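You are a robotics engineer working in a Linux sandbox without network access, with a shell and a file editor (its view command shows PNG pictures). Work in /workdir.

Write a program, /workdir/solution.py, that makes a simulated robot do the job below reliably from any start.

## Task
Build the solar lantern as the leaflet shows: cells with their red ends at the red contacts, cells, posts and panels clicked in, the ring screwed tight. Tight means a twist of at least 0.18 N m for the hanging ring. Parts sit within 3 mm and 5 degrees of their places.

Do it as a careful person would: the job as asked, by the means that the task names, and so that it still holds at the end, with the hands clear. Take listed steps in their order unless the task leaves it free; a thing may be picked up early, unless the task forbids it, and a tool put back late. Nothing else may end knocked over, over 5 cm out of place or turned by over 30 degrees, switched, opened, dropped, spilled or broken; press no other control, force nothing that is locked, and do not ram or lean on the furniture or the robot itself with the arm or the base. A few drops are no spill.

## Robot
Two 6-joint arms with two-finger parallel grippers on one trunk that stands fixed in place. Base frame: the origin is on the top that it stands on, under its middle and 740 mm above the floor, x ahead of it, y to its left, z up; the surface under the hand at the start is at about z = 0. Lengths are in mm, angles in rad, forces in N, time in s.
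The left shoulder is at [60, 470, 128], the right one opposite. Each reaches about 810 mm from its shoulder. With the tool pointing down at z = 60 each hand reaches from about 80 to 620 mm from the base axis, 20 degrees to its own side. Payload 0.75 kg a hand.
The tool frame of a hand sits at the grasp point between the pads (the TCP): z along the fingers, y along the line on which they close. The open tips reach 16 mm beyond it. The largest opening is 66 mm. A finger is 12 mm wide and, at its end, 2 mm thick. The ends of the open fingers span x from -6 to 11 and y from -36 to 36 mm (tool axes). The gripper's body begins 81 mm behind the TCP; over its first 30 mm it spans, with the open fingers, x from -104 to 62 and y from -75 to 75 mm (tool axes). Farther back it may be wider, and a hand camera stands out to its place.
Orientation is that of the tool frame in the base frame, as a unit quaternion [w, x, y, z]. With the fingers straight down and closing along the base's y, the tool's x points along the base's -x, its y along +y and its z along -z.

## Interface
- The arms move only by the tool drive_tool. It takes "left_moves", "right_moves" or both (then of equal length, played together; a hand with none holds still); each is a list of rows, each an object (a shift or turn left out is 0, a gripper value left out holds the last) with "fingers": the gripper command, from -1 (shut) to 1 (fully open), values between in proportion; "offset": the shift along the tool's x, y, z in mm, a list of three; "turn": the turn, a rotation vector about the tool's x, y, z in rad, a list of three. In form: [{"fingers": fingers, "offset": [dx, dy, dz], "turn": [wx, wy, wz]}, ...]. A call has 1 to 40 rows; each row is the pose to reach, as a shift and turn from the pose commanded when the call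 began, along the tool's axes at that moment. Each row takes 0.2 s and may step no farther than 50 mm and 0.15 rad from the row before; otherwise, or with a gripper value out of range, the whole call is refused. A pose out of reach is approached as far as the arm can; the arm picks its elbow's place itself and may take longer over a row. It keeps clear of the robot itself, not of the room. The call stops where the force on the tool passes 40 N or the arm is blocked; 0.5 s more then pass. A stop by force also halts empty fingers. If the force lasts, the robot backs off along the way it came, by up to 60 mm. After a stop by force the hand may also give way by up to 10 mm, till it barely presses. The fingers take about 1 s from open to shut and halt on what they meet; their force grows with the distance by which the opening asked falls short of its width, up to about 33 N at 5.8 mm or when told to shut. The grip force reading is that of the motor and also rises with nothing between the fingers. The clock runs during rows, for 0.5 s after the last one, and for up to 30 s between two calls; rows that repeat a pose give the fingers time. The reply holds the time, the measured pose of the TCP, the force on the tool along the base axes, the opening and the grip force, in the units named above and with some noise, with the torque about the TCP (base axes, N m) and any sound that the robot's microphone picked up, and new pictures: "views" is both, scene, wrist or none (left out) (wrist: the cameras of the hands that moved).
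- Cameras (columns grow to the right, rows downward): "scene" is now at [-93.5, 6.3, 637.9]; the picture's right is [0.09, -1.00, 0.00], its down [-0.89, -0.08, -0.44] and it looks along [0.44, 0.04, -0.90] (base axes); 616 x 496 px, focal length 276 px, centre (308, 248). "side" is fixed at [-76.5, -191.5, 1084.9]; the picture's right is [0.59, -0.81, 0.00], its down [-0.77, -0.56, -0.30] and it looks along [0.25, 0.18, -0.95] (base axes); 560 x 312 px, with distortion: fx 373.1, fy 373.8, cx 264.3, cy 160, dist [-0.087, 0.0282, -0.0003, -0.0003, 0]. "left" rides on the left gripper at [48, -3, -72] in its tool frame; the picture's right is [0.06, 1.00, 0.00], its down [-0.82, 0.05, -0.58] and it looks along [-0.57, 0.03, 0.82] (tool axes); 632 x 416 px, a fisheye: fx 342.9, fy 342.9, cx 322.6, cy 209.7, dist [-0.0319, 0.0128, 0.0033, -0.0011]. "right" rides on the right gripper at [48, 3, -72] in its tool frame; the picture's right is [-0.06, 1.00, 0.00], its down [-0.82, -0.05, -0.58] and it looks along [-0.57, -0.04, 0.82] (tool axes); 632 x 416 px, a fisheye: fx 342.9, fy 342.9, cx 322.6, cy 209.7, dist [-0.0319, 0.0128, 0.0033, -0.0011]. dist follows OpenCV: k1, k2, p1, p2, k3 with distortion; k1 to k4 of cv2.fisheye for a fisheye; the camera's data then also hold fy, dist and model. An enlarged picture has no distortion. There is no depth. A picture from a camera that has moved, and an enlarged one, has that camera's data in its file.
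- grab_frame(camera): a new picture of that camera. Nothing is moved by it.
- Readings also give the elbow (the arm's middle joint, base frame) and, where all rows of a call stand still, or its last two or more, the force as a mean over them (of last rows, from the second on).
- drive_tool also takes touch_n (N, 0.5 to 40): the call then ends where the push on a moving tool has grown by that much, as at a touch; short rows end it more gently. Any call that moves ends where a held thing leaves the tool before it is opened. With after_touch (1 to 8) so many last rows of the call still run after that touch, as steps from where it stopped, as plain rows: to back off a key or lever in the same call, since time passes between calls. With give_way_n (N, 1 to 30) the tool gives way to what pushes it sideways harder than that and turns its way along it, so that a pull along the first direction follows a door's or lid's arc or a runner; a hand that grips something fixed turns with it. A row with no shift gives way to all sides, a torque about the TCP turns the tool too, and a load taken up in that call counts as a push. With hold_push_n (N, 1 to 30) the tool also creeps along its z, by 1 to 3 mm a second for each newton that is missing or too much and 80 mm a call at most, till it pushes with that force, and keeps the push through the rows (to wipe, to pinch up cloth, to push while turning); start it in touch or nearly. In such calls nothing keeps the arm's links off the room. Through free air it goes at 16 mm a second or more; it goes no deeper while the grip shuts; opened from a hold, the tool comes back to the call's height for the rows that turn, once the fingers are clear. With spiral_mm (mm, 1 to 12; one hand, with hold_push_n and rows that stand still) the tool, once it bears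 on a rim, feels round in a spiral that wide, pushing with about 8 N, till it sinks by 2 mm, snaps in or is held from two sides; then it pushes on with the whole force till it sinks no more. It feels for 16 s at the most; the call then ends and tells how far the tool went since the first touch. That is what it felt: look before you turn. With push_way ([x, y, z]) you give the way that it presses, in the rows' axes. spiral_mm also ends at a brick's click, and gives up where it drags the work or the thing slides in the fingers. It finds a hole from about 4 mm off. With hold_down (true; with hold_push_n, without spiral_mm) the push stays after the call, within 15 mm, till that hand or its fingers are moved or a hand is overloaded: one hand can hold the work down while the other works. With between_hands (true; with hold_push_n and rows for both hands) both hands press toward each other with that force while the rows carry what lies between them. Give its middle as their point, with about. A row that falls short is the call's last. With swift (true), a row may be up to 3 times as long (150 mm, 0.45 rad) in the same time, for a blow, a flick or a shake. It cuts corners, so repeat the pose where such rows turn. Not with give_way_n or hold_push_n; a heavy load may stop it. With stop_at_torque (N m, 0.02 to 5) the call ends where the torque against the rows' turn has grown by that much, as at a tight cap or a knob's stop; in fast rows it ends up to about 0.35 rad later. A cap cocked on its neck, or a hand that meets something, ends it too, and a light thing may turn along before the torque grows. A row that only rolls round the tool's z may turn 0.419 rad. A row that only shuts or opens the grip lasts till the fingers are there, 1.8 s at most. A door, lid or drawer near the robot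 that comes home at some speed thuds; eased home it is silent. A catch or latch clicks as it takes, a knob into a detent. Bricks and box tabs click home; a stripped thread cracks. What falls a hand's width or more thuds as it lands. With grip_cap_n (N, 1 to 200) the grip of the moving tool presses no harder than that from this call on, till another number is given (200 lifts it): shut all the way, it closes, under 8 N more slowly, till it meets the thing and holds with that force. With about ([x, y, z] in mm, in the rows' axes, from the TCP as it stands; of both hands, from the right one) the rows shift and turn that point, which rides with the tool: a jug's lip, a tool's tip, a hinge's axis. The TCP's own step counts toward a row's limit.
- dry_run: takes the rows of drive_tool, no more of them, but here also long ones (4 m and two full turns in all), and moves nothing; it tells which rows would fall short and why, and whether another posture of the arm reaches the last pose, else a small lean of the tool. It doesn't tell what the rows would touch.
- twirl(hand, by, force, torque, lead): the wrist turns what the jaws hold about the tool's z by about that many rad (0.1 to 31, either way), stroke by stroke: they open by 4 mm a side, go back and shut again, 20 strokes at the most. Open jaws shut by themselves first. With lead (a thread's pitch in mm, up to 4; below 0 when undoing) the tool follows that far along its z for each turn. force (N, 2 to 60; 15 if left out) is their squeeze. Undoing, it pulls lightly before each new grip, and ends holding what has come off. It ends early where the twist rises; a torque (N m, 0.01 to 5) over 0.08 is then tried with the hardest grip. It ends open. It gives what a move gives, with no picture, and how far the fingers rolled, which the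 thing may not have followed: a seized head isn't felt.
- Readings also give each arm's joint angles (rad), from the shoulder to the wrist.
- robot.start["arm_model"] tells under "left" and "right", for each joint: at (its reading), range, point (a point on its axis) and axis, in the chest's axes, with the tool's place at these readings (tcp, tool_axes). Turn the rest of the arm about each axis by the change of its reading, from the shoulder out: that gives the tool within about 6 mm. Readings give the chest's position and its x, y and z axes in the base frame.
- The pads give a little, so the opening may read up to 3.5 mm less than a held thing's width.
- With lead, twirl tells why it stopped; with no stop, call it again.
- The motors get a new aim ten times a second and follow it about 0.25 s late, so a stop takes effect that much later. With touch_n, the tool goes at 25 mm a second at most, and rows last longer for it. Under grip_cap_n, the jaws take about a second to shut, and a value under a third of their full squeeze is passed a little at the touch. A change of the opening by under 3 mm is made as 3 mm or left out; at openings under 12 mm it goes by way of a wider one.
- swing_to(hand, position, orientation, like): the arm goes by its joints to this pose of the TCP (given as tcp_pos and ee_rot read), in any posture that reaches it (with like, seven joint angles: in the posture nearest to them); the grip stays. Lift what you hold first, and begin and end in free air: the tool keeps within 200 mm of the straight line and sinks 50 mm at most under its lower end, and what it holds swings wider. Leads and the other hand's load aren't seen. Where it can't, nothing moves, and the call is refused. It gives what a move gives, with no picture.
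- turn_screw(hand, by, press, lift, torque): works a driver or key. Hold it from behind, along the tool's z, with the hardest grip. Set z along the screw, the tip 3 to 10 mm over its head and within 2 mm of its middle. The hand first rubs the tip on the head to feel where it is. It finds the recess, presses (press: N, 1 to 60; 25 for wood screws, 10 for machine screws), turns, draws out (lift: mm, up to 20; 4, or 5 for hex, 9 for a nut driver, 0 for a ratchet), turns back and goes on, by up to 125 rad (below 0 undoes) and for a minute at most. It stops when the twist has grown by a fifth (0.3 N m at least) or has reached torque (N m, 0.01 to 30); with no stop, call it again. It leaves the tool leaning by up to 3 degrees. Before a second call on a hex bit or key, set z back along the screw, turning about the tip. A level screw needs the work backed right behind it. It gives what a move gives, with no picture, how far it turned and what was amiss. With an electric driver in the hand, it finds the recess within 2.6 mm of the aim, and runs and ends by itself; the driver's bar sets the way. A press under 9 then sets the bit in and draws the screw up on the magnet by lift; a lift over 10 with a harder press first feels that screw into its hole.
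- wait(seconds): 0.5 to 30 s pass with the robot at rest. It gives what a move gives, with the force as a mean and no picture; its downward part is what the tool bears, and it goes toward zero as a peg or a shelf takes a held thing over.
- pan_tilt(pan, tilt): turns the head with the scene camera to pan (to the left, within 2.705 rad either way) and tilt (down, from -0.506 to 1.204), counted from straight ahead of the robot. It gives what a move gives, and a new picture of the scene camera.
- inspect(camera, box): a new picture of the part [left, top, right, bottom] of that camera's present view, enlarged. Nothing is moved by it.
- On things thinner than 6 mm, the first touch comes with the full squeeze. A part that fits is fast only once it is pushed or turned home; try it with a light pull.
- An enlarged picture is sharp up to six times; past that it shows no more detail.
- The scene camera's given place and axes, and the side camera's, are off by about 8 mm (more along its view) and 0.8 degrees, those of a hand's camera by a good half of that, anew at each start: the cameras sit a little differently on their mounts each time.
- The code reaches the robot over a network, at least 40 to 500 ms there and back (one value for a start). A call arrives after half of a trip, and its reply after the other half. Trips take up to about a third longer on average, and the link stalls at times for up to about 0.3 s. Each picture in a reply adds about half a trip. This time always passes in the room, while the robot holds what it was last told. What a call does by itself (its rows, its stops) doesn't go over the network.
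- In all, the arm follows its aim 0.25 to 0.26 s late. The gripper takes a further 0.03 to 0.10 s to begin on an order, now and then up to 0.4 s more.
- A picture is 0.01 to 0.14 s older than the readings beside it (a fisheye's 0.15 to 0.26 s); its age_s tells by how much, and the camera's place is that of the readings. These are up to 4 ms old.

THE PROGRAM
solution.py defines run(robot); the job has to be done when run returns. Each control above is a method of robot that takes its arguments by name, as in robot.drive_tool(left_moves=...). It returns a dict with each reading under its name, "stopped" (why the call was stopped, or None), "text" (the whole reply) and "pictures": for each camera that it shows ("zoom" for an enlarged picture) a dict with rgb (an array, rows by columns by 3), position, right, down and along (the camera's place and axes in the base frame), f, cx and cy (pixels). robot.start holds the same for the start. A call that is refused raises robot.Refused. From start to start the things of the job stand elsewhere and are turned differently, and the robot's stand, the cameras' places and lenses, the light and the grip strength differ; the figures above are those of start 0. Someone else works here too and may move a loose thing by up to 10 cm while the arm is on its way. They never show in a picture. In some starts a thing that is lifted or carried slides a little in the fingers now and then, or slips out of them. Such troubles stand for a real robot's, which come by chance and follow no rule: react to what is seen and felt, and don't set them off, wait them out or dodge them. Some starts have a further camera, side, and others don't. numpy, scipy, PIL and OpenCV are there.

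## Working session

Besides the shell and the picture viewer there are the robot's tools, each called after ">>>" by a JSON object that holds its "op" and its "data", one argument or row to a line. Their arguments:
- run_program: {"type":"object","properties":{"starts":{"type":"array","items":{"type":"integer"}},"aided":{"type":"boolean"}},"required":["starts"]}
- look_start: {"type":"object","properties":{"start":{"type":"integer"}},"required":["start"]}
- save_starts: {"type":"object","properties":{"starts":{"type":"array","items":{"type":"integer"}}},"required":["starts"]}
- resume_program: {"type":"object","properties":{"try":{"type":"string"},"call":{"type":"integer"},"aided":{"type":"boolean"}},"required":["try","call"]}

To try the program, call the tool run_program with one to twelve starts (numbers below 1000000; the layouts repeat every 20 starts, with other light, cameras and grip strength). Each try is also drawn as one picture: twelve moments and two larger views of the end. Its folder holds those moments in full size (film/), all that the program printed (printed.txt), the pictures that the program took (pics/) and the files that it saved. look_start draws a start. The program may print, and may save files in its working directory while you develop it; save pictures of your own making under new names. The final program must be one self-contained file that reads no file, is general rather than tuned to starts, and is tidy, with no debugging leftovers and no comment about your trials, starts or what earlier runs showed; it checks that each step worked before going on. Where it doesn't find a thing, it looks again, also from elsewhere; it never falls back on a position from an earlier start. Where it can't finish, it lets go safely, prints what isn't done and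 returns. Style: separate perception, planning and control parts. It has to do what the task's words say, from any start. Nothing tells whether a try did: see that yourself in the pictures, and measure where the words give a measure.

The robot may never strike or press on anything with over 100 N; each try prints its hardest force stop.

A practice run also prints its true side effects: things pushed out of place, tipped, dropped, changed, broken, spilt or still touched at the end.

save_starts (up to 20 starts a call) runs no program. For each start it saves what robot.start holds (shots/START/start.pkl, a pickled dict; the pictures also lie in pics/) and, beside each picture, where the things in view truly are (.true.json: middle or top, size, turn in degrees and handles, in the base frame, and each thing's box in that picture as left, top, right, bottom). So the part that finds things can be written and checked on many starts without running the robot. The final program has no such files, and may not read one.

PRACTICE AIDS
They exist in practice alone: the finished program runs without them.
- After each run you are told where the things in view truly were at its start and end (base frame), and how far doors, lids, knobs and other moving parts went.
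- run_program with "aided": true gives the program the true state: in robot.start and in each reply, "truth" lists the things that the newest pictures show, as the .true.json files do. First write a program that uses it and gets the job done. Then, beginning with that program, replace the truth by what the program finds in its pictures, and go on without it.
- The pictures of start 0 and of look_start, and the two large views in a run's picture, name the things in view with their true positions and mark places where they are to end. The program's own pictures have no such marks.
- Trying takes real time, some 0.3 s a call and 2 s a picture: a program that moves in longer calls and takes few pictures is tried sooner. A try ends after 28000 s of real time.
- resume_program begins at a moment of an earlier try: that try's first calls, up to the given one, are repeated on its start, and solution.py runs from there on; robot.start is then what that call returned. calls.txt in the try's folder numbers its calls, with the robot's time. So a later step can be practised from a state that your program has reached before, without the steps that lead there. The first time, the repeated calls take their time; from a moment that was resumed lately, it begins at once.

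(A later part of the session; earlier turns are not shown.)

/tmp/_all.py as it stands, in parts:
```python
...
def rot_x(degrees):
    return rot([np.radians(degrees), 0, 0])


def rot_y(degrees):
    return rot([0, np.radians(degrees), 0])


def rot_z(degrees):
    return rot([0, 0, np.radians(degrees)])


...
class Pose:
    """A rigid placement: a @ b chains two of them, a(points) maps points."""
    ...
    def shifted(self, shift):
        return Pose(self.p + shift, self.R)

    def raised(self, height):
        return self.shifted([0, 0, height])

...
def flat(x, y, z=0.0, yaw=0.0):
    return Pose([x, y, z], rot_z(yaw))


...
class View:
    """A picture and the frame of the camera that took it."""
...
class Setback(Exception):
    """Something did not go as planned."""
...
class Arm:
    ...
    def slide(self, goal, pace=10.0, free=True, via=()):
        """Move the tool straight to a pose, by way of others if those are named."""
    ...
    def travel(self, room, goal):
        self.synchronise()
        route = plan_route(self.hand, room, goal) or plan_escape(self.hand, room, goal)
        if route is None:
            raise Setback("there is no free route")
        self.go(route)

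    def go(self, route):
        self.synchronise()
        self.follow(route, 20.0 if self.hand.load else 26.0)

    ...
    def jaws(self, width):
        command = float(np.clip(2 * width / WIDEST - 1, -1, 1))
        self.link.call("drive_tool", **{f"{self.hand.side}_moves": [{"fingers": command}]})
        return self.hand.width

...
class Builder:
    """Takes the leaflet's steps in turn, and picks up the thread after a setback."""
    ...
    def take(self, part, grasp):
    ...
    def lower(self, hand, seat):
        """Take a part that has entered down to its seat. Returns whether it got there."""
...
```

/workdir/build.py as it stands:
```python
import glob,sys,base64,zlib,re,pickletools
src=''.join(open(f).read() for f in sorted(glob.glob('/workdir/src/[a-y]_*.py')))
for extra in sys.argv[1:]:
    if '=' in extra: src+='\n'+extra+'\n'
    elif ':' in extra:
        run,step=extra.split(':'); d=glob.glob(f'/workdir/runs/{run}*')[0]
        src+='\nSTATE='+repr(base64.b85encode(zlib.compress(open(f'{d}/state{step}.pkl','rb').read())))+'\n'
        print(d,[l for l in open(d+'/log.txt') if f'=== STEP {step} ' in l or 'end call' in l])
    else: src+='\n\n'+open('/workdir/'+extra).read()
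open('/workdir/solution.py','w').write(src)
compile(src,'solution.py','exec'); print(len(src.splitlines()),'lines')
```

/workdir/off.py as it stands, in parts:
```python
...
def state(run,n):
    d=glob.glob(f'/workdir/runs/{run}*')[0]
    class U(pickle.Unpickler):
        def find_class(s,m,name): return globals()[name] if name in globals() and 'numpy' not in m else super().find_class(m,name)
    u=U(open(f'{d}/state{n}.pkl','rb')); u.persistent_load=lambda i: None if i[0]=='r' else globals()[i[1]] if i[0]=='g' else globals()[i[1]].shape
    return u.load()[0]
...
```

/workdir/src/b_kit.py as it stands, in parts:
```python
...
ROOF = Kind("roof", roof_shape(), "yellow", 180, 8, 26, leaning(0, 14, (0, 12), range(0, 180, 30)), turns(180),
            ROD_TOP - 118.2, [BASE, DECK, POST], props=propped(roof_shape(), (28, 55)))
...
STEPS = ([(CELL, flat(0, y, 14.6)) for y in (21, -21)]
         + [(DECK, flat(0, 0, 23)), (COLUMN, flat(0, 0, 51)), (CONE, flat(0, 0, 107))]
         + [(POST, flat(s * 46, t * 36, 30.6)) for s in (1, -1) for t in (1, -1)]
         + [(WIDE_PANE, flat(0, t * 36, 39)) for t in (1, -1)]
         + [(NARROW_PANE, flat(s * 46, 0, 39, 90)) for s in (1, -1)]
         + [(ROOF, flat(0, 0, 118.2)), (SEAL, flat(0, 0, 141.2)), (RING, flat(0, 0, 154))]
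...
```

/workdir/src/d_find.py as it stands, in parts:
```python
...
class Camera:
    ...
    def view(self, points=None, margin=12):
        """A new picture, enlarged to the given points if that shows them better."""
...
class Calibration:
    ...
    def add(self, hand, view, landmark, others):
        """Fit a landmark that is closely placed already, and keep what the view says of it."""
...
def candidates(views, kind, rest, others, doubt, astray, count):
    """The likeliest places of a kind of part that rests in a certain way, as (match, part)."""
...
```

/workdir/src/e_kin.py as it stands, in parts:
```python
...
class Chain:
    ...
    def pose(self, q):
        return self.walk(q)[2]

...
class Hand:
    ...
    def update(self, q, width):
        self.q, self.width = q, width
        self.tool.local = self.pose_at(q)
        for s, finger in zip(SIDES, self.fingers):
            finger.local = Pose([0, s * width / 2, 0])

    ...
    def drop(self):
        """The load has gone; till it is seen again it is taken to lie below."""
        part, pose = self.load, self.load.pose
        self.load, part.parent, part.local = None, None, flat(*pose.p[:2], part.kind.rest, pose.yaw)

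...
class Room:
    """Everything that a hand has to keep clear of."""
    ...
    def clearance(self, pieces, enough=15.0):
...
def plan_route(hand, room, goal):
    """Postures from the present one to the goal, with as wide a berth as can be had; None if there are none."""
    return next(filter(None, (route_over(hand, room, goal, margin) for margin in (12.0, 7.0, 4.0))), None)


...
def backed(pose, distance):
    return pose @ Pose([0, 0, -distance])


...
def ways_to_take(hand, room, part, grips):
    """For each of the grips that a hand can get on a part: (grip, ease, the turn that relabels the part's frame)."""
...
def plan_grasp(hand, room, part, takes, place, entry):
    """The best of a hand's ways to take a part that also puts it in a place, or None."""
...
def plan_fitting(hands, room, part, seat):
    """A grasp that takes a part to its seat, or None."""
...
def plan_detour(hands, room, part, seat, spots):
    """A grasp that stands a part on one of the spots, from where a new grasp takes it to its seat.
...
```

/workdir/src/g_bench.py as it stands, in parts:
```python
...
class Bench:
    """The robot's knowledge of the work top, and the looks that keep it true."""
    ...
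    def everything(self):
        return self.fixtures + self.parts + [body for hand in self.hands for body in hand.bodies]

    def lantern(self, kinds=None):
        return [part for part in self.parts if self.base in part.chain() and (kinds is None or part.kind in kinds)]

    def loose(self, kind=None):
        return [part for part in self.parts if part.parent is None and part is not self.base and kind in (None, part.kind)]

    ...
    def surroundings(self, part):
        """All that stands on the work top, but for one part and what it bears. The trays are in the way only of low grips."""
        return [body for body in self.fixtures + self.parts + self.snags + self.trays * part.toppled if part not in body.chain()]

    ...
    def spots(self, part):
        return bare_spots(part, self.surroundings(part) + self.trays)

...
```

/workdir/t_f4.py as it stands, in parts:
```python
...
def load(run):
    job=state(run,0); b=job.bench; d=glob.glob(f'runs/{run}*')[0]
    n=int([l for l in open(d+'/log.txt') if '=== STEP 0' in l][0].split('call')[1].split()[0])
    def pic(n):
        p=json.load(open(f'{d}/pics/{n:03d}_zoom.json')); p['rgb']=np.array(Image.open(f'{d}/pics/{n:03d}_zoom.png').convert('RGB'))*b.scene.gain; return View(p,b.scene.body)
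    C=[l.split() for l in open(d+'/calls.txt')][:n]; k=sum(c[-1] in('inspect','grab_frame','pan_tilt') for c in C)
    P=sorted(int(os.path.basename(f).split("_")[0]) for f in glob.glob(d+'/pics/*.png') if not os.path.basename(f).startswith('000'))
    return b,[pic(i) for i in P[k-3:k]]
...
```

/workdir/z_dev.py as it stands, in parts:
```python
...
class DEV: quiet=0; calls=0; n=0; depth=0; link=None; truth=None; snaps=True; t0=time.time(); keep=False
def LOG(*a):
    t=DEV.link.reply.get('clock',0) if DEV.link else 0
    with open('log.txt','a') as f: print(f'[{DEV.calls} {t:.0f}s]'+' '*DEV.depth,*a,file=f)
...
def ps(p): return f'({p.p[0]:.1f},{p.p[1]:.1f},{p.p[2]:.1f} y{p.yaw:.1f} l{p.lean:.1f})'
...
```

View /workdir/v/a.png

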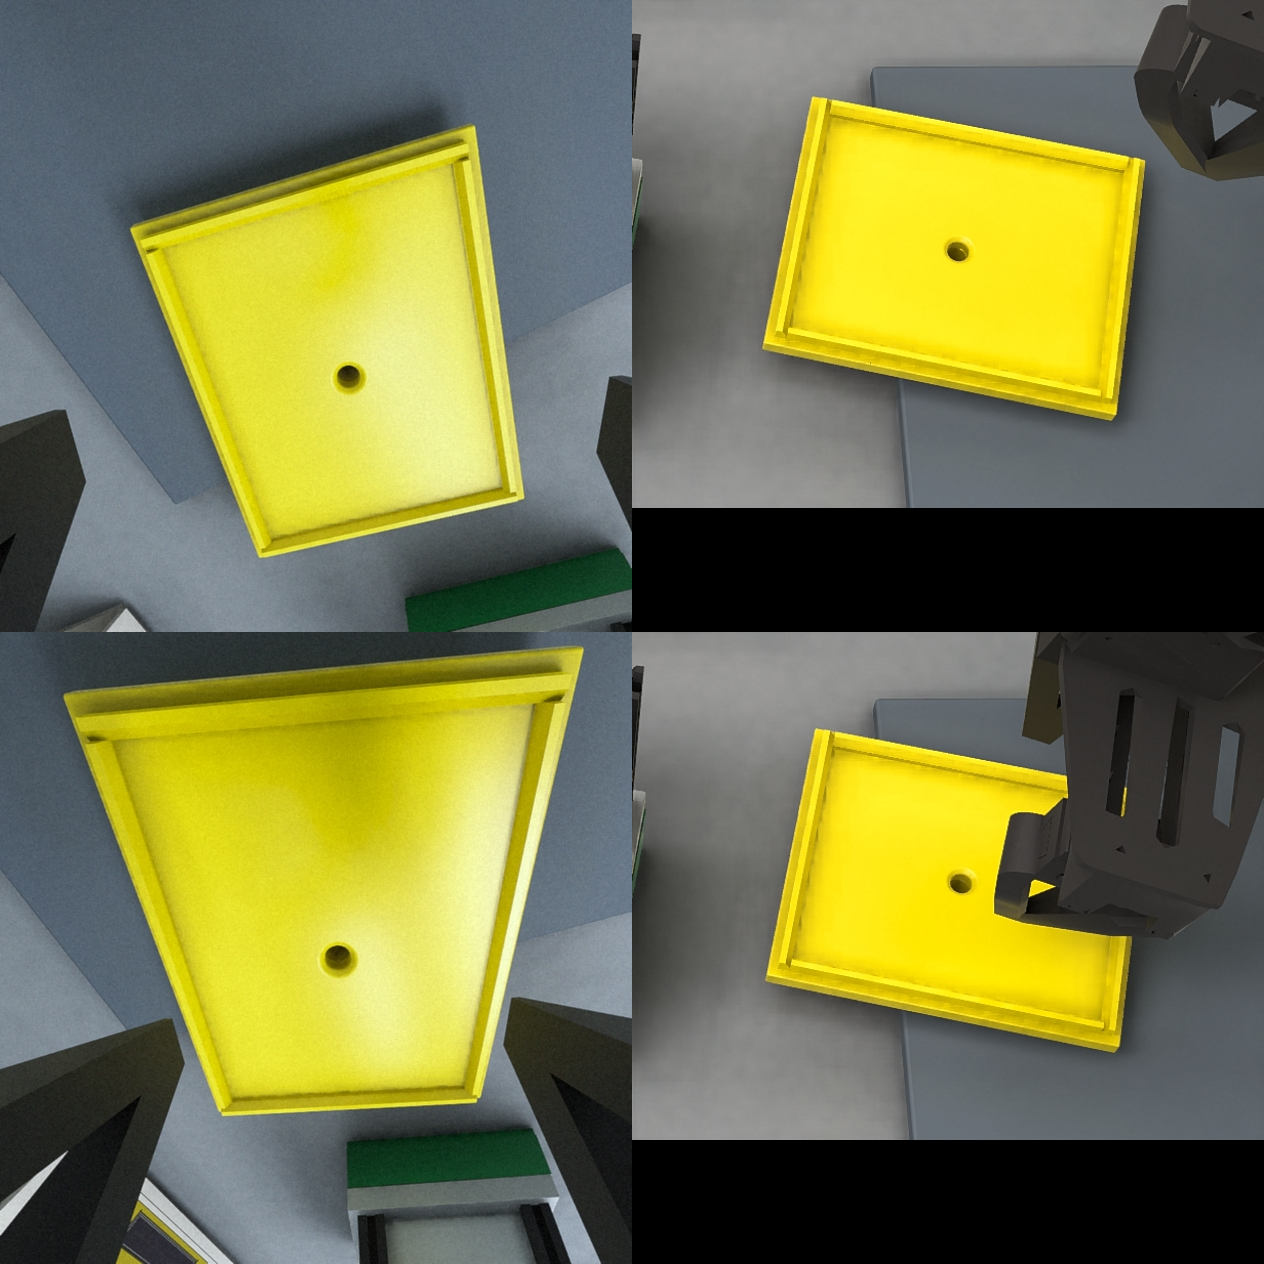

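```bash
cd /workdir && cat > x_prop.py <<'EOF'
import random,os
DROPS=(13,); LEAN=57; AXIS=rot_y; SIDE=-90; DEV.dropped=set(); DEV.lost=None
_insert=Builder.insert
def insert(job,hand,seat):
    if job.done in DROPS and job.done not in DEV.dropped:
        DEV.dropped.add(job.done); b=job.bench; arm=b.arms[hand]; part=hand.load; kind=part.kind
        base=b.base.pose; dirs=[base.R@d for d in ([1,0,0],[-1,0,0],[0,1,0],[0,-1,0])]
        out=max(dirs,key=lambda d:d@(rot_z(SIDE)@[1,0,0])); az=np.degrees(np.arctan2(out[1],out[0]))
        room=Room(b.lantern()); route=None
        for spin in ((0,180) if AXIS is rot_y else (90,-90)):
            R=rot_z(az)@rot_y(LEAN)@rot_z(spin); z=2-(kind.shape.vertices@R[2]).min()
            d=next(d for d in range(40,200) if room.clearance([(kind.shape,Pose(base.p*[1,1,0]+d*out+[0,0,z],R))])>3)
            goal=Pose(base.p*[1,1,0]+d*out+[0,0,z],R)@hand.grip
            route=route or plan_route(hand,b.room(hand),goal.shifted(15*out).raised(12))
            if route: break
        arm.go(route); arm.slide(goal,free=False); LOG('DROP',kind.name,ps(part.pose)); DEV.lost=kind
        arm.jaws(50); hand.drop(); arm.slide(backed(goal,45)); arm.jaws(0)
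        raise Setback(f"the {kind.name} slipped out of the fingers")
    return _insert(job,hand,seat)
Builder.insert=insert
_survey=Bench.survey
def survey(b,*a):
    _survey(b,*a)
    if DEV.lost:
        b.scene.view(); T=DEV.truth or []; T=T['things'] if isinstance(T,dict) else T
        LOG('LANDED',[(x['centre'],x['yaw'],x['tilt'],x['foot_top_z']) for x in T if DEV.lost.name.split()[-1].lower() in x['name'].lower()],'seen',[ps(p.pose) for p in b.loose(DEV.lost)]); DEV.lost=None
Bench.survey=survey
EOF
python3 build.py z_dev.py x_job.py x_prop.py STOP=14 PATIENCE=4 057_start145:13
```

```text
/workdir/runs/057_start145 ['[629 1012s] === STEP 13 call 629 real 1223 setbacks 0\n', '[1021 1665s] end call 1021 real 1932\n']
2942 lines
```

>>> {"op": "resume_program", "data": {
  "try": "057_start145",
  "call": 629,
  "aided": true
}}

```text
start 145: the program ran to its end; ended at 1035 s after 14 calls; force stops 0; side effects: ln roof is still touched; picture: runs/062_start145/film.png
truly, at the start (base frame, mm): lantern base middle [196.0, 21.0, 80.0], turned -101.0 degrees; lantern deck middle [105.0, -210.0, 22.0], turned -90.0 degrees; led column middle [255.0, -330.0, 36.0], turned -90.0 degrees; mirror cone middle [195.0, -330.0, 15.0], turned -90.0 degrees; wide frosted pane middle [220.0, 337.0, 50.0], turned -91.0 degrees; narrow frosted pane middle [218.0, 227.0, 50.0], turned -91.0 degrees; wide frosted pane middle [280.0, 336.0, 50.0], turned -91.0 degrees; narrow frosted pane middle [278.0, 226.0, 50.0], turned -91.0 degrees; lantern roof middle [230.0, -210.0, 20.0], turned -90.0 degrees; red seal middle [130.0, -330.0, 12.0], turned -90.0 degrees; lantern cell middle [58.0, 341.0, 20.0], turned -91.0 degrees; lantern cell middle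 [56.0, 231.0, 20.0], turned -91.0 degrees; corner post middle [139.0, 359.0, 55.0], turned -91.0 degrees; corner post middle [138.0, 309.0, 55.0], turned -91.0 degrees; corner post middle [137.0, 259.0, 55.0], turned -91.0 degrees; corner post middle [136.0, 209.0, 55.0], turned -91.0 degrees
truly, at the end (base frame, mm): lantern base middle [196.0, 22.0, 80.0], turned -101.0 degrees; lantern deck middle [197.0, 21.0, 38.0], turned -101.0 degrees; led column middle [197.0, 22.0, 80.0], turned 79.0 degrees; mirror cone middle [197.0, 21.0, 115.0], turned 141.0 degrees; wide frosted pane middle [162.0, 28.0, 82.0], turned -101.0 degrees; narrow frosted pane middle [206.0, 66.0, 82.0], turned -11.0 degrees; wide frosted pane middle [233.0, 15.0, 82.0], turned -101.0 degrees; narrow frosted pane middle [188.0, -24.0, 82.0], turned -11.0 degrees; lantern roof middle [228.0, -210.0, 44.0], turned -90.0 degrees; red seal middle [130.0, -330.0, 12.0], turned -90.0 degrees; corner post middle [171.0, 73.0, 78.0], turned -101.0 degrees; corner post middle [241.0, 60.0, 78.0], turned -101.0 degrees; corner post middle [153.0, -17.0, 78.0], turned -12.0 degrees; corner post middle [224.0, -31.0, 78.0], turned -11.0 degrees; hanging ring middle [75.0, -330.0, 34.0], turned -90.0 degrees; solar panel middle [22.0, -192.0, 19.0], turned -90.0 degrees
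^^^
  File "solution.py", line 2795, in w
    try: r=fn(self,*a,**k)
           ~~^^^^^^^^^^^^^
  File "solution.py", line 2381, in install
    self.fasten(hand, self.insert(hand, seat))
                      ~~~~~~~~~~~^^^^^^^^^^^^
  File "solution.py", line 2921, in insert
    d=next(d for d in range(40,200) if room.clearance([(kind.shape,Pose(base.p*[1,1,0]+d*out+[0,0,z],R))])>3)
StopIteration

done 13 unheard 0
```

```bash
cd /workdir; sed -n '/DROP/,$p' runs/062_*/log.txt | grep -v "confirm\|withdraw" | cut -c1-180 | head -50
```

```text
(no output)
```

```bash
cd /workdir && sed -i 's/z=2-(kind/z=3.2-(kind/' x_prop.py && python3 build.py z_dev.py x_job.py x_prop.py STOP=14 PATIENCE=4 057_start145:13
```

```text
/workdir/runs/057_start145 ['[629 1012s] === STEP 13 call 629 real 1223 setbacks 0\n', '[1021 1665s] end call 1021 real 1932\n']
2942 lines
```

>>> {"op": "resume_program", "data": {
  "try": "057_start145",
  "call": 629,
  "aided": true
}}

```text
start 145: the program ran to its end; ended at 1035 s after 14 calls; force stops 0; side effects: ln roof is still touched; picture: runs/063_start145/film.png
truly, at the start (base frame, mm): lantern base middle [196.0, 21.0, 80.0], turned -101.0 degrees; lantern deck middle [105.0, -210.0, 22.0], turned -90.0 degrees; led column middle [255.0, -330.0, 36.0], turned -90.0 degrees; mirror cone middle [195.0, -330.0, 15.0], turned -90.0 degrees; wide frosted pane middle [220.0, 337.0, 50.0], turned -91.0 degrees; narrow frosted pane middle [218.0, 227.0, 50.0], turned -91.0 degrees; wide frosted pane middle [280.0, 336.0, 50.0], turned -91.0 degrees; narrow frosted pane middle [278.0, 226.0, 50.0], turned -91.0 degrees; lantern roof middle [230.0, -210.0, 20.0], turned -90.0 degrees; red seal middle [130.0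, -330.0, 12.0], turned -90.0 degrees; lantern cell middle [58.0, 341.0, 20.0], turned -91.0 degrees; lantern cell middle [56.0, 231.0, 20.0], turned -91.0 degrees; corner post middle [139.0, 359.0, 55.0], turned -91.0 degrees; corner post middle [138.0, 309.0, 55.0], turned -91.0 degrees; corner post middle [137.0, 259.0, 55.0], turned -91.0 degrees; corner post middle [136.0, 209.0, 55.0], turned -91.0 degrees
truly, at the end (base frame, mm): lantern base middle [196.0, 22.0, 80.0], turned -101.0 degrees; lantern deck middle [197.0, 21.0, 38.0], turned -101.0 degrees; led column middle [197.0, 22.0, 80.0], turned 79.0 degrees; mirror cone middle [197.0, 21.0, 115.0], turned 141.0 degrees; wide frosted pane middle [162.0, 28.0, 82.0], turned -101.0 degrees; narrow frosted pane middle [206.0, 66.0, 82.0], turned -11.0 degrees; wide frosted pane middle [233.0, 15.0, 82.0], turned -101.0 degrees; narrow frosted pane middle [188.0, -24.0, 82.0], turned -11.0 degrees; lantern roof middle [229.0, -211.0, 43.0], turned -90.0 degrees; red seal middle [130.0, -330.0, 12.0], turned -90.0 degrees; corner post middle [171.0, 73.0, 78.0], turned -101.0 degrees; corner post middle [241.0, 60.0, 78.0], turned -101.0 degrees; corner post middle [153.0, -17.0, 78.0], turned -12.0 degrees; corner post middle [224.0, -31.0, 78.0], turned -11.0 degrees; hanging ring middle [75.0, -330.0, 34.0], turned -90.0 degrees; solar panel middle [22.0, -192.0, 19.0], turned -90.0 degrees
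('DROP',kind.name,ps(part.pose)); DEV.lost=kind
    ~~~~~~^^^^^^^
  File "solution.py", line 1835, in go
    self.follow(route, 20.0 if self.hand.load else 26.0)
    ~~~~~~~~~~~^^^^^^^^^^^^^^^^^^^^^^^^^^^^^^^^^^^^^^^^^
  File "solution.py", line 1792, in follow
    poses = [self.chain.pose(q) for q in path]
                                         ^^^^
TypeError: 'NoneType' object is not iterable

done 13 unheard 0
```

```bash
cd /workdir; sed -n '/DROP/,$p' runs/063_*/log.txt | grep -v "confirm\|withdraw" | cut -c1-180 | head -50
```

```text
    arm.go(route); arm.slide(goal,free=False); LOG('DROP',kind.name,ps(part.pose)); DEV.lost=kind
    ~~~~~~^^^^^^^
  File "solution.py", line 1835, in go
    self.follow(route, 20.0 if self.hand.load else 26.0)
    ~~~~~~~~~~~^^^^^^^^^^^^^^^^^^^^^^^^^^^^^^^^^^^^^^^^^
  File "solution.py", line 1792, in follow
    poses = [self.chain.pose(q) for q in path]
                                         ^^^^
TypeError: 'NoneType' object is not iterable

[643 1034s] end call 643 real 16
```

```bash
cd /workdir && cat > t_lean2.py <<'EOF'
exec(open('/workdir/off.py').read()); LOG=lambda *a:None
job=state('057_start145',13); b=job.bench; roof=b.loose(ROOF)[0]; seat=b.base.pose@STEPS[13][1]
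j0=state('057_start145',0)
for h,h0 in zip(b.hands,j0.bench.hands): h.update(h0.q,h0.width)
base=b.base.pose; dirs=[base.R@d for d in ([1,0,0],[-1,0,0],[0,1,0],[0,-1,0])]
room=Room(b.lantern())
for side in (-90,180,90,0):
  out=max(dirs,key=lambda d:d@(rot_z(side)@[1,0,0])); az=np.degrees(np.arctan2(out[1],out[0]))
  for lean in (25,40,57,70):
    for spin in (0,90):
        R=rot_z(az)@rot_y(lean)@rot_z(spin); z=3.2-(ROOF.shape.vertices@R[2]).min()
        d=next(d for d in range(40,200) if room.clearance([(ROOF.shape,Pose(base.p*[1,1,0]+d*out+[0,0,z],R))])>3)
        roof.local=Pose(base.p*[1,1,0]+(d-2)*out+[0,0,z-3],R)
        t=time.time(); sit=b.hands,Room(b.surroundings(roof)),roof,seat
        n=[len(ways_to_take(h,sit[1],roof,ROOF.grips)) for h in b.hands]
        g=plan_fitting(*sit); dt=None if g else plan_detour(*sit,b.spots(roof))
        print(side,lean,spin,ps(roof.pose),n,g and (g.hand.side,ps(g.grip)),dt and ('detour',dt.hand.side,ps(dt.put)),f'{time.time()-t:.0f}s',flush=True)
EOF
python3 t_lean2.py
```

```text
-90 25 0 (179.7,-84.3,20.6 y-101.7 l25.0) [0, 18] ('right', '(4.6,-2.6,30.3 y150.0 l168.0)') None 1s
-90 25 90 (181.5,-75.5,16.3 y-11.7 l25.0) [0, 18] ('right', '(-1.2,0.7,31.1 y150.0 l168.0)') None 1s
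-90 40 0 (181.7,-74.5,34.6 y-101.7 l40.0) [0, 8] ('right', '(4.6,-2.6,30.3 y150.0 l168.0)') None 1s
-90 40 90 (183.3,-66.7,28.1 y-11.7 l40.0) [0, 7] ('right', '(-4.6,-2.6,30.3 y30.0 l168.0)') None 1s
-90 57 0 (184.5,-60.8,47.5 y-101.7 l57.0) [0, 7] ('right', '(-2.6,-4.6,30.3 y60.0 l168.0)') None 1s
-90 57 90 (185.8,-54.9,39.1 y-11.7 l57.0) [0, 7] ('right', '(4.6,-2.6,30.3 y150.0 l168.0)') None 1s
-90 70 0 (187.2,-48.1,54.7 y-101.7 l70.0) [0, 8] ('right', '(1.2,0.7,31.1 y30.0 l168.0)') None 2s
-90 70 90 (187.8,-45.1,45.3 y-11.7 l70.0) [0, 7] ('right', '(1.2,0.7,31.1 y30.0 l168.0)') None 1s
180 25 0 (107.2,39.0,20.7 y168.3 l25.0) [2, 0] ('left', '(-0.0,-5.3,30.3 y90.0 l168.0)') None 0s
180 25 90 (116.1,37.2,16.5 y-101.7 l25.0) [3, 0] ('left', '(4.6,-2.6,30.3 y150.0 l168.0)') None 0s
180 40 0 (117.0,37.0,34.7 y168.3 l40.0) [0, 0] None None 0s
180 40 90 (124.9,35.4,28.2 y-101.7 l40.0) [0, 0] None None 0s
180 57 0 (130.7,34.1,47.6 y168.3 l57.0) [1, 0] ('left', '(2.6,-4.6,30.3 y120.0 l168.0)') None 1s
180 57 90 (136.6,32.9,39.2 y-101.7 l57.0) [1, 0] ('left', '(-4.6,-2.6,30.3 y30.0 l168.0)') None 1s
180 70 0 (143.5,31.5,54.8 y168.3 l70.0) [0, 0] None None 0s
180 70 90 (146.4,30.9,45.4 y-101.7 l70.0) [0, 0] None None 0s
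90 25 0 (222.8,123.3,20.6 y78.3 l25.0) [18, 0] ('left', '(-1.0,-1.7,30.0 y60.0 l180.0)') None 1s
90 25 90 (221.0,114.5,16.3 y168.3 l25.0) [18, 0] ('left', '(-2.0,0.0,30.0 y0.0 l180.0)') None 1s
90 40 0 (220.8,113.5,34.6 y78.3 l40.0) [18, 0] ('left', '(-0.0,-2.0,30.0 y90.0 l180.0)') None 1s
90 40 90 (219.1,105.6,28.1 y168.3 l40.0) [18, 0] ('left', '(-1.7,-1.0,30.0 y30.0 l180.0)') None 1s
90 57 0 (217.9,99.8,47.5 y78.3 l57.0) [18, 0] ('left', '(1.7,-1.0,30.0 y150.0 l180.0)') None 1s
90 57 90 (216.7,93.9,39.1 y168.3 l57.0) [18, 0] ('left', '(-1.7,-1.0,30.0 y30.0 l180.0)') None 1s
90 70 0 (215.3,87.0,54.7 y78.3 l70.0) [17, 0] ('left', '(1.0,-1.7,30.0 y120.0 l180.0)') None 1s
90 70 90 (214.7,84.1,45.3 y168.3 l70.0) [16, 0] ('left', '(1.0,-1.7,30.0 y120.0 l180.0)') None 1s
0 25 0 (295.2,-0.0,20.5 y-11.7 l25.0) [3, 6] ('left', '(4.6,-2.6,30.3 y150.0 l168.0)') None 1s
0 25 90 (286.4,1.8,16.2 y78.3 l25.0) [5, 9] ('left', '(-2.6,-4.6,30.3 y60.0 l168.0)') None 1s
0 40 0 (285.4,2.0,34.4 y-11.7 l40.0) [0, 4] ('right', '(-4.6,-2.6,30.3 y30.0 l168.0)') None 1s
0 40 90 (278.6,3.4,28.0 y78.3 l40.0) [1, 4] ('left', '(-4.6,-2.6,30.3 y30.0 l168.0)') None 1s
0 57 0 (272.7,4.6,47.4 y-11.7 l57.0) [0, 0] None None 1s
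0 57 90 (266.8,5.9,39.1 y78.3 l57.0) [0, 0] None None 1s
0 70 0 (259.0,7.5,54.6 y-11.7 l70.0) [0, 0] None None 1s
0 70 90 (256.1,8.1,45.2 y78.3 l70.0) [0, 0] None None 1s
```

```bash
cd /workdir && python3 - <<'EOF'
s=open('x_prop.py').read()
a=s.index('_insert=Builder.insert'); b=s.index('_survey=Bench.survey')
s=s[:a]+'''_fetch=Builder.fetch
def fetch(job,kind,seat):
    if job.done in DROPS and job.done not in DEV.dropped:
        DEV.dropped.add(job.done); b=job.bench; part=b.loose(kind)[0]; hand=b.hands[1]; arm=b.arms[hand]
        base=b.base.pose; dirs=[base.R@d for d in ([1,0,0],[-1,0,0],[0,1,0],[0,-1,0])]
        out=max(dirs,key=lambda d:d@(rot_z(SIDE)@[1,0,0])); az=np.degrees(np.arctan2(out[1],out[0]))
        room=Room(b.lantern()); R=rot_z(az)@rot_y(LEAN)@rot_z(SPIN); z=3.2-(kind.shape.vertices@R[2]).min()
        d=next(d for d in range(40,200) if room.clearance([(kind.shape,Pose(base.p*[1,1,0]+d*out+[0,0,z],R))])>3)
        place=Pose(base.p*[1,1,0]+(d+15)*out+[0,0,z+5],R); room=Room(b.surroundings(part))
        g=plan_grasp(hand,room,part,ways_to_take(hand,room,part,kind.grips),place,0); job.take(part,g)
        arm.travel(b.room(hand),g.put.raised(10)@hand.grip); goal=g.put.shifted(-17*out).raised(-7)@hand.grip
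        arm.slide(goal,free=False); LOG('DROP',kind.name,ps(part.pose)); DEV.lost=kind
        arm.jaws(50); hand.drop(); arm.slide(backed(goal,35)); arm.jaws(0)
        raise Setback(f"the {kind.name} slipped out of the fingers")
    return _fetch(job,kind,seat)
Builder.fetch=fetch
'''+s[b:]
open('x_prop.py','w').write(s.replace('AXIS=rot_y','SPIN=0'))
EOF
python3 build.py z_dev.py x_job.py x_prop.py STOP=14 PATIENCE=4 057_start145:13
```

```text
/workdir/runs/057_start145 ['[629 1012s] === STEP 13 call 629 real 1223 setbacks 0\n', '[1021 1665s] end call 1021 real 1932\n']
2940 lines
```

>>> {"op": "resume_program", "data": {
  "try": "057_start145",
  "call": 629,
  "aided": true
}}

```text
start 145: the program ran to its end; ended at 1154 s after 80 calls; force stops 0; side effects: none; picture: runs/064_start145/film.png
truly, at the start (base frame, mm): lantern base middle [196.0, 21.0, 80.0], turned -101.0 degrees; lantern deck middle [105.0, -210.0, 22.0], turned -90.0 degrees; led column middle [255.0, -330.0, 36.0], turned -90.0 degrees; mirror cone middle [195.0, -330.0, 15.0], turned -90.0 degrees; wide frosted pane middle [220.0, 337.0, 50.0], turned -91.0 degrees; narrow frosted pane middle [218.0, 227.0, 50.0], turned -91.0 degrees; wide frosted pane middle [280.0, 336.0, 50.0], turned -91.0 degrees; narrow frosted pane middle [278.0, 226.0, 50.0], turned -91.0 degrees; lantern roof middle [230.0, -210.0, 20.0], turned -90.0 degrees; red seal middle [130.0, -330.0, 12.0], turned -90.0 degrees; lantern cell middle [58.0, 341.0, 20.0], turned -91.0 degrees; lantern cell middle [56.0, 231.0, 20.0], turned -91.0 degrees; corner post middle [139.0, 359.0, 55.0], turned -91.0 degrees; corner post middle [138.0, 309.0, 55.0], turned -91.0 degrees; corner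 post middle [137.0, 259.0, 55.0], turned -91.0 degrees; corner post middle [136.0, 209.0, 55.0], turned -91.0 degrees
truly, at the end (base frame, mm): lantern base middle [196.0, 22.0, 80.0], turned -101.0 degrees; lantern deck middle [197.0, 22.0, 38.0], turned -101.0 degrees; led column middle [197.0, 22.0, 80.0], turned 79.0 degrees; mirror cone middle [197.0, 22.0, 115.0], turned 141.0 degrees; wide frosted pane middle [162.0, 29.0, 82.0], turned -101.0 degrees; narrow frosted pane middle [206.0, 67.0, 82.0], turned -11.0 degrees; wide frosted pane middle [233.0, 15.0, 82.0], turned -101.0 degrees; narrow frosted pane middle [188.0, -23.0, 82.0], turned -11.0 degrees; lantern roof middle [197.0, 22.0, 131.0], turned -102.0 degrees; red seal middle [130.0, -330.0, 12.0], turned -90.0 degrees; corner post middle [171.0, 74.0, 78.0], turned -102.0 degrees; corner post middle [241.0, 60.0, 78.0], turned -101.0 degrees; corner post middle [153.0, -16.0, 78.0], turned -12.0 degrees; corner post middle [224.0, -30.0, 78.0], turned -11.0 degrees; hanging ring middle [75.0, -330.0, 34.0], turned -90.0 degrees; solar panel middle [22.0, -192.0, 19.0], turned -90.0 degrees
Step 14: the roof slipped out of the fingers.
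done 14 unheard 0
```

```bash
cd /workdir; sed -n '/DROP/,$p' runs/064_*/log.txt | grep -v "confirm\|withdraw" | cut -c1-180 | head -50
```

```text
[646 1043s]  DROP roof (183.2,-62.1,47.9 y78.3 l56.9)
[648 1047s]  < slide (185.4,-115.8,83.4 y178.5 l122.3)  miss [-0.31  0.64  1.3 ][ 0.15 -0.05  0.29] F[ 3.4  5.6 -3.2] w50.1
[649 1049s]  ! install the roof slipped out of the fingers
[649 1049s] === STEP 13r1 call 649
[649 1049s] > recover
[650 1054s]  < travel Room (340.0,-423.0,240.0 y-170.5 l180.0)  miss [ 0.71 -0.3   0.01][ 0.2  -0.21  0.07] F[ 0.5  0.2 -5.2] w0.0
[650 1054s]  > find_lantern
[651 1054s]   track deck [5] 0.72/728 | 0.72/733 | 0.71/730  => -0.2 -0.7 0.0 |0.1 0.0 0.0
[651 1054s]  > survey roof (0.0,0.0,118.2 y0.0 l0.0)
[656 1054s]   found 1 of 1 [6, 7, 8, 9] roof(182.6,-62.2,45.0 y79.5 l57.2)
[657 1054s]  LANDED [([178.0, -70.0, 54.0], -101.0, 57, [-3.0, 110.0])] seen ['(182.6,-62.2,45.0 y79.5 l57.2)']
[657 1054s] === STEP 13 call 657 real 66 setbacks 1
[657 1054s] > install roof (0.0,0.0,118.2 y0.0 l0.0)
[657 1054s]  > fetch roof (0.0,0.0,118.2 y0.0 l0.0)
[657 1054s]   > examine roof
[659 1092s]    > locate right roof 10
[662 1093s]     track roof [10, 11] 0.88/382 0.66/208 | 0.88/381 0.67/210 | 0.09/31 0.78/201 | 0.88/381 0.67/209  => 2.8 0.3 0.4 |0.5 0.6 -0.5
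[662 1093s]    < locate 2.83 
[664 1095s]   > take roof Grasp
[664 1095s]    > grasp roof Grasp
[665 1102s]     < travel Room (181.6,-128.2,82.3 y162.0 l116.8)  miss [0.44 0.07 0.91][ 0.33 -0.23  0.29] F[ 1.9  4.7 -3.9] w66.0
[666 1103s]     > locate right roof
[669 1104s]      track roof [12, 13] 0.96/266 0.67/207  => -0.7 -0.6 0.7 |-0.0 -0.1 -0.1
[669 1104s]     < locate 1.13 
[671 1108s]     < slide (182.0,-107.0,70.8 y162.0 l116.7)  miss [ 0.05 -1.35 -0.83][ 0.12 -0.13 -0.21] F[-2.2 -4.6  1.6] w38.0
[672 1110s]     < slide (182.0,-89.1,61.8 y162.0 l116.7)  miss [ 0.47 -1.02 -0.72][ 0.14  0.13 -0.24] F[-1.1 -5.   3. ] w38.0
[673 1111s]     < slide (182.0,-89.1,61.8 y162.0 l116.7)  miss [-0.48 -0.7  -0.74][-0.15 -0.09  0.09] F[-0.3 -1.2 -6.3] w38.0
[675 1114s]    < slide (178.9,-105.2,77.8 y161.7 l116.6)  miss [-0.89 -0.12 -1.71][-0.23 -0.12 -0.13] F[ 2.7  6.  -6. ] w25.0 load(100.0,-1.3,60.4 y179.8 l56.6)
[675 1114s]    > check_grip right
[678 1116s]     track roof [14, 15] 0.84/139 0.82/199 | 0.90/156 0.64/187 | 0.32/54 0.85/207 | 0.90/156 0.64/187  => 0.6 0.9 0.5 |1.0 -0.5 0.1
[678 1116s]  < fetch right 
[678 1116s]  > insert right (0.0,0.0,118.2 y0.0 l0.0)
[679 1124s]   < travel Room (204.5,14.7,202.1 y138.4 l167.5)  miss [-0.08  1.28  0.22][ 0.16 -0.14 -0.08] F[ -4.5 -13.6  -5.9] w25.0 load(-1.4,-0.2,170.2 y179.9 l0.2)
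[679 1124s]   > enter right (0.0,0.0,118.2 y-180.0 l0.0)
[679 1124s]    > size_up right (0.0,0.0,118.2 y-180.0 l0.0)
[679 1124s]     > check_grip right
[682 1125s]      track roof [16, 17] 0.75/146 0.72/298 | 0.75/147 0.72/298 | 0.75/147 0.72/300 | 0.75/147 0.72/299  => -0.3 -0.8 -0.7 |-0.8 1.3 -0.2
[685 1127s]     refine [18, 19] deck 0.73/135, base 0.71/273, post 0.68/114, post 0.87/114, post 0.00/0, post 0.00/0, roof 0.65/332 ; base 0.4 -0.3 0.4 |0.2 -0.1 -0.0; scene 0.1 0.
[686 1130s]    < slide (203.8,14.0,203.8 y138.4 l168.2)  miss [ 0.02 -0.31  0.1 ][-0.03 -0.22 -0.29] F[ 5.3 14.8  3.2] w25.0 load(1.2,0.2,171.0 y179.7 l1.3)
[687 1131s]    < dip (204.3,15.5,192.9 y138.2 l168.7) 7  miss [-0.31 -2.22  4.36] droop[-2.42 -1.06] F[ -4.8 -12.7  -5.7] w25.0 load(2.3,0.3,164.4 y179.7 l0.4)
[690 1132s]    refine [20, 21] deck 0.69/112, base 0.70/273, post 0.65/110, post 0.86/114, post 0.00/0, post 0.00/0, roof 0.76/237 ; base -0.2 0.3 0.3 |0.2 -0.0 0.0; scene 0.1 0.2 
[691 1134s]    < dip (204.6,15.5,192.7 y138.2 l168.7) 3.50  miss [-0.2  -0.68  4.37] droop[-2.49 -0.34] F[ 0.  -2.7 -0.5] w25.0 load(0.7,0.1,164.4 y179.6 l0.6)
[692 1135s]    < dip (204.6,15.5,192.7 y138.2 l168.7) -4.50  miss [ 0.09  0.51 -3.03] droop[-2.49 -0.34] F[-0.4 -2.2  0.6] w25.0 load(-0.5,0.1,157.0 y179.8 l0.2)
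[693 1136s]    < dip (204.6,15.5,192.7 y138.2 l168.7) -7  miss [ 0.05 -0.09 -7.71] droop[-2.49 -0.34] F[-1.3 -3.6  0. ] w25.0 load(0.1,0.2,152.3 y179.9 l0.7)
[693 1136s]   < enter True 
[693 1136s]   > lower right (0.0,0.0,118.2 y-180.0 l0.0)
[694 1138s]    < slide (204.6,15.5,180.7 y138.2 l168.7)  miss [ 0.71  0.26 -0.12][ 0.32 -0.21 -0.68] F[ 4.8 14.7  2.6] w25.0 load(-0.6,0.9,147.9 y179.3 l0.4)
[695 1140s]    < slide (204.6,15.5,160.9 y138.2 l168.7)  miss [0.75 0.62 0.7 ][ 0.11 -0.08 -0.64] F[1.1 2.2 2.9] w25.0 load(-0.9,0.7,128.9 y179.4 l0.1)
[695 1140s]    > check_grip right
[698 1141s]     track roof [22, 23] 0.82/153 0.82/311 | 0.82/153 0.82/309 | 0.82/153 0.82/307 | 0.82/151 0.82/308  => -0.3 -0.1 -1.2 |0.1 0.3 -0.0
```

```bash
cd /workdir && grep -n "def confirm\|confirm" z_dev.py | head; cat > t_up.py <<'EOF'
exec(open('/workdir/off.py').read()); LOG=lambda *a:None
for run,c in (('060_start145',[649,650,651,653]),('061_start145',[649,650,651,653]),('064_start145',[652,653,654,656])):
    job=state(run,'13r1'); b=job.bench
    j0=state('057_start145',0)
    for h,h0 in zip(b.hands,j0.bench.hands): h.update(h0.q,h0.width)
    b.parts=[p for p in b.parts if p.kind is not ROOF]
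    d=glob.glob(f'/workdir/runs/{run}*')[0]
    F=sorted((f for f in glob.glob(f'{d}/pics/*.png') if not os.path.basename(f).startswith('000_')),key=lambda f:int(os.path.basename(f).split('_')[0]))
    views=[]
    for k in (6,7,8,10):
        f=F[k-1]; j=json.load(open(f[:-3]+'json')); j.setdefault('f',j.get('fx')); views.append(View(dict(j,rgb=np.array(Image.open(f).convert('RGB'))*b.scene.gain),b.scene.body))
    others=b.everything(); print(run,[os.path.basename(F[k-1]) for k in (6,7,8,10)])
    for rest in [flat(0,0,8),Pose([0,0,27],rot_x(180))]+[p.raised(4) for p in ROOF.props]:
        t=time.time(); r=candidates(views,ROOF,rest,others,0.7,True,6)
        print(round(rest.lean),np.round(rest.R[:,2],1),f'{time.time()-t:.1f}s',[(round(float(m),2),ps(p.pose)) for m,p in sorted(r,key=lambda e:-e[0])[:2]],flush=True)
EOF
python3 t_up.py
```

```text
118:confirm=hush(confirm,lambda r,v,p,*a,**k:LOG('confirm',nm(p),f'{r:.2f}'))
060_start145 ['700_zoom.png', '701_zoom.png', '702_zoom.png', '704_zoom.png']
0 [0. 0. 1.] 2.6s [(0.71, '(208.7,-154.3,8.1 y76.2 l1.7)'), (0.37, '(202.4,-180.1,8.1 y76.5 l1.8)')]
180 [ 0. -0. -1.] 2.4s [(0.82, '(206.9,-153.7,27.1 y76.1 l178.9)'), (0.42, '(199.7,-183.1,27.1 y76.3 l178.8)')]
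28 [0.  0.5 0.9] 2.5s [(0.64, '(206.2,-153.6,12.8 y76.1 l0.8)'), (0.54, '(203.6,-152.6,16.3 y76.5 l2.6)')]
28 [ 0.  -0.5  0.9] 2.6s [(0.64, '(206.3,-153.7,12.6 y-103.8 l0.9)'), (0.53, '(187.2,-148.8,16.6 y75.8 l26.5)')]
28 [-0.5  0.   0.9] 2.4s [(0.64, '(205.1,-153.1,15.1 y76.2 l0.1)'), (0.39, '(220.5,-147.4,26.8 y-13.0 l30.6)')]
28 [0.5 0.  0.9] 2.5s [(0.65, '(205.3,-153.2,14.7 y76.2 l0.3)'), (0.53, '(199.3,-141.4,22.1 y-14.4 l20.5)')]
55 [0.  0.8 0.6] 2.3s [(0.67, '(197.4,-151.0,40.8 y75.2 l59.9)'), (0.55, '(200.5,-151.9,34.8 y75.2 l59.4)')]
55 [ 0.  -0.8  0.6] 2.1s [(0.54, '(199.2,-151.5,37.3 y-104.8 l59.8)'), (0.53, '(199.4,-151.7,36.9 y-104.9 l59.7)')]
55 [-0.8  0.   0.6] 2.1s [(0.41, '(205.5,-142.5,51.1 y-11.7 l56.7)'), (0.41, '(205.5,-142.5,50.9 y-11.6 l56.8)')]
55 [0.8 0.  0.6] 2.0s [(0.42, '(152.8,-129.2,49.8 y-15.9 l54.8)'), (0.41, '(153.9,-129.6,47.1 y-15.8 l54.8)')]
061_start145 ['700_zoom.png', '701_zoom.png', '702_zoom.png', '704_zoom.png']
0 [0. 0. 1.] 2.2s [(0.59, '(170.6,-199.1,10.4 y54.5 l1.4)'), (0.33, '(177.1,-192.3,8.0 y54.8 l2.0)')]
180 [ 0. -0. -1.] 2.1s [(0.8, '(170.4,-198.3,27.1 y54.4 l178.8)'), (0.35, '(156.4,-218.0,27.0 y55.0 l178.5)')]
28 [0.  0.5 0.9] 2.1s [(0.55, '(170.5,-199.7,25.1 y52.2 l25.3)'), (0.53, '(169.3,-199.3,24.7 y51.9 l19.2)')]
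28 [ 0.  -0.5  0.9] 2.2s [(0.49, '(154.5,-187.0,14.3 y55.7 l26.9)'), (0.49, '(155.2,-187.4,13.0 y55.7 l26.5)')]
28 [-0.5  0.   0.9] 2.1s [(0.6, '(168.0,-197.1,16.5 y54.5 l0.1)'), (0.34, '(185.6,-196.5,27.2 y-39.8 l42.7)')]
28 [0.5 0.  0.9] 2.0s [(0.57, '(167.7,-197.0,17.0 y54.3 l0.5)'), (0.51, '(168.4,-198.4,14.5 y53.4 l2.5)')]
55 [0.  0.8 0.6] 1.9s [(0.62, '(162.1,-193.8,39.8 y58.0 l60.6)'), (0.38, '(151.1,-208.5,40.8 y54.1 l60.1)')]
55 [ 0.  -0.8  0.6] 1.9s [(0.4, '(125.3,-168.8,39.3 y56.2 l52.4)'), (0.32, '(119.8,-164.8,38.1 y56.3 l60.0)')]
55 [-0.8  0.   0.6] 1.9s [(0.53, '(171.3,-189.4,51.3 y-43.1 l57.7)'), (0.53, '(172.0,-189.7,49.5 y-43.2 l57.9)')]
55 [0.8 0.  0.6] 1.8s [(0.38, '(119.5,-170.6,50.6 y-43.9 l53.6)'), (0.36, '(125.5,-157.7,49.5 y-28.1 l56.0)')]
064_start145 ['703_zoom.png', '704_zoom.png', '705_zoom.png', '707_zoom.png']
0 [0. 0. 1.] 2.9s [(0.2, '(206.8,-64.7,8.0 y51.4 l13.5)'), (0.19, '(201.3,-55.8,8.0 y-11.5 l1.1)')]
180 [ 0. -0. -1.] 2.8s [(0.22, '(201.2,-56.0,27.0 y-11.1 l177.1)'), (0.21, '(203.9,-67.4,27.0 y51.1 l170.5)')]
28 [0.  0.5 0.9] 2.9s [(0.32, '(189.6,-42.9,22.7 y78.5 l27.6)'), (0.25, '(196.7,-53.0,23.0 y33.9 l24.6)')]
28 [ 0.  -0.5  0.9] 2.8s [(0.63, '(195.2,-65.6,18.6 y-12.2 l49.1)'), (0.6, '(193.5,-64.5,23.6 y-12.4 l48.5)')]
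28 [-0.5  0.   0.9] 2.7s [(0.69, '(182.6,-62.2,45.0 y79.5 l57.2)'), (0.57, '(181.4,-60.4,50.3 y77.4 l55.7)')]
28 [0.5 0.  0.9] 2.8s [(0.6, '(193.2,-64.5,24.1 y-12.4 l48.7)'), (0.44, '(192.0,-61.0,29.2 y-12.6 l44.3)')]
55 [0.  0.8 0.6] 2.7s [(0.48, '(186.7,-75.2,47.7 y21.8 l77.7)'), (0.47, '(187.3,-65.9,47.0 y35.2 l69.2)')]
55 [ 0.  -0.8  0.6] 2.7s [(0.6, '(188.7,-62.3,35.8 y-12.4 l48.3)'), (0.55, '(188.1,-61.8,37.0 y-12.6 l47.6)')]
55 [-0.8  0.   0.6] 2.7s [(0.6, '(178.2,-59.4,57.6 y77.6 l56.0)'), (0.44, '(189.7,-69.5,48.2 y-4.9 l70.8)')]
55 [0.8 0.  0.6] 2.6s [(0.62, '(178.2,-59.4,57.6 y-102.3 l56.1)'), (0.39, '(225.7,-51.2,49.2 y-37.5 l52.3)')]
```

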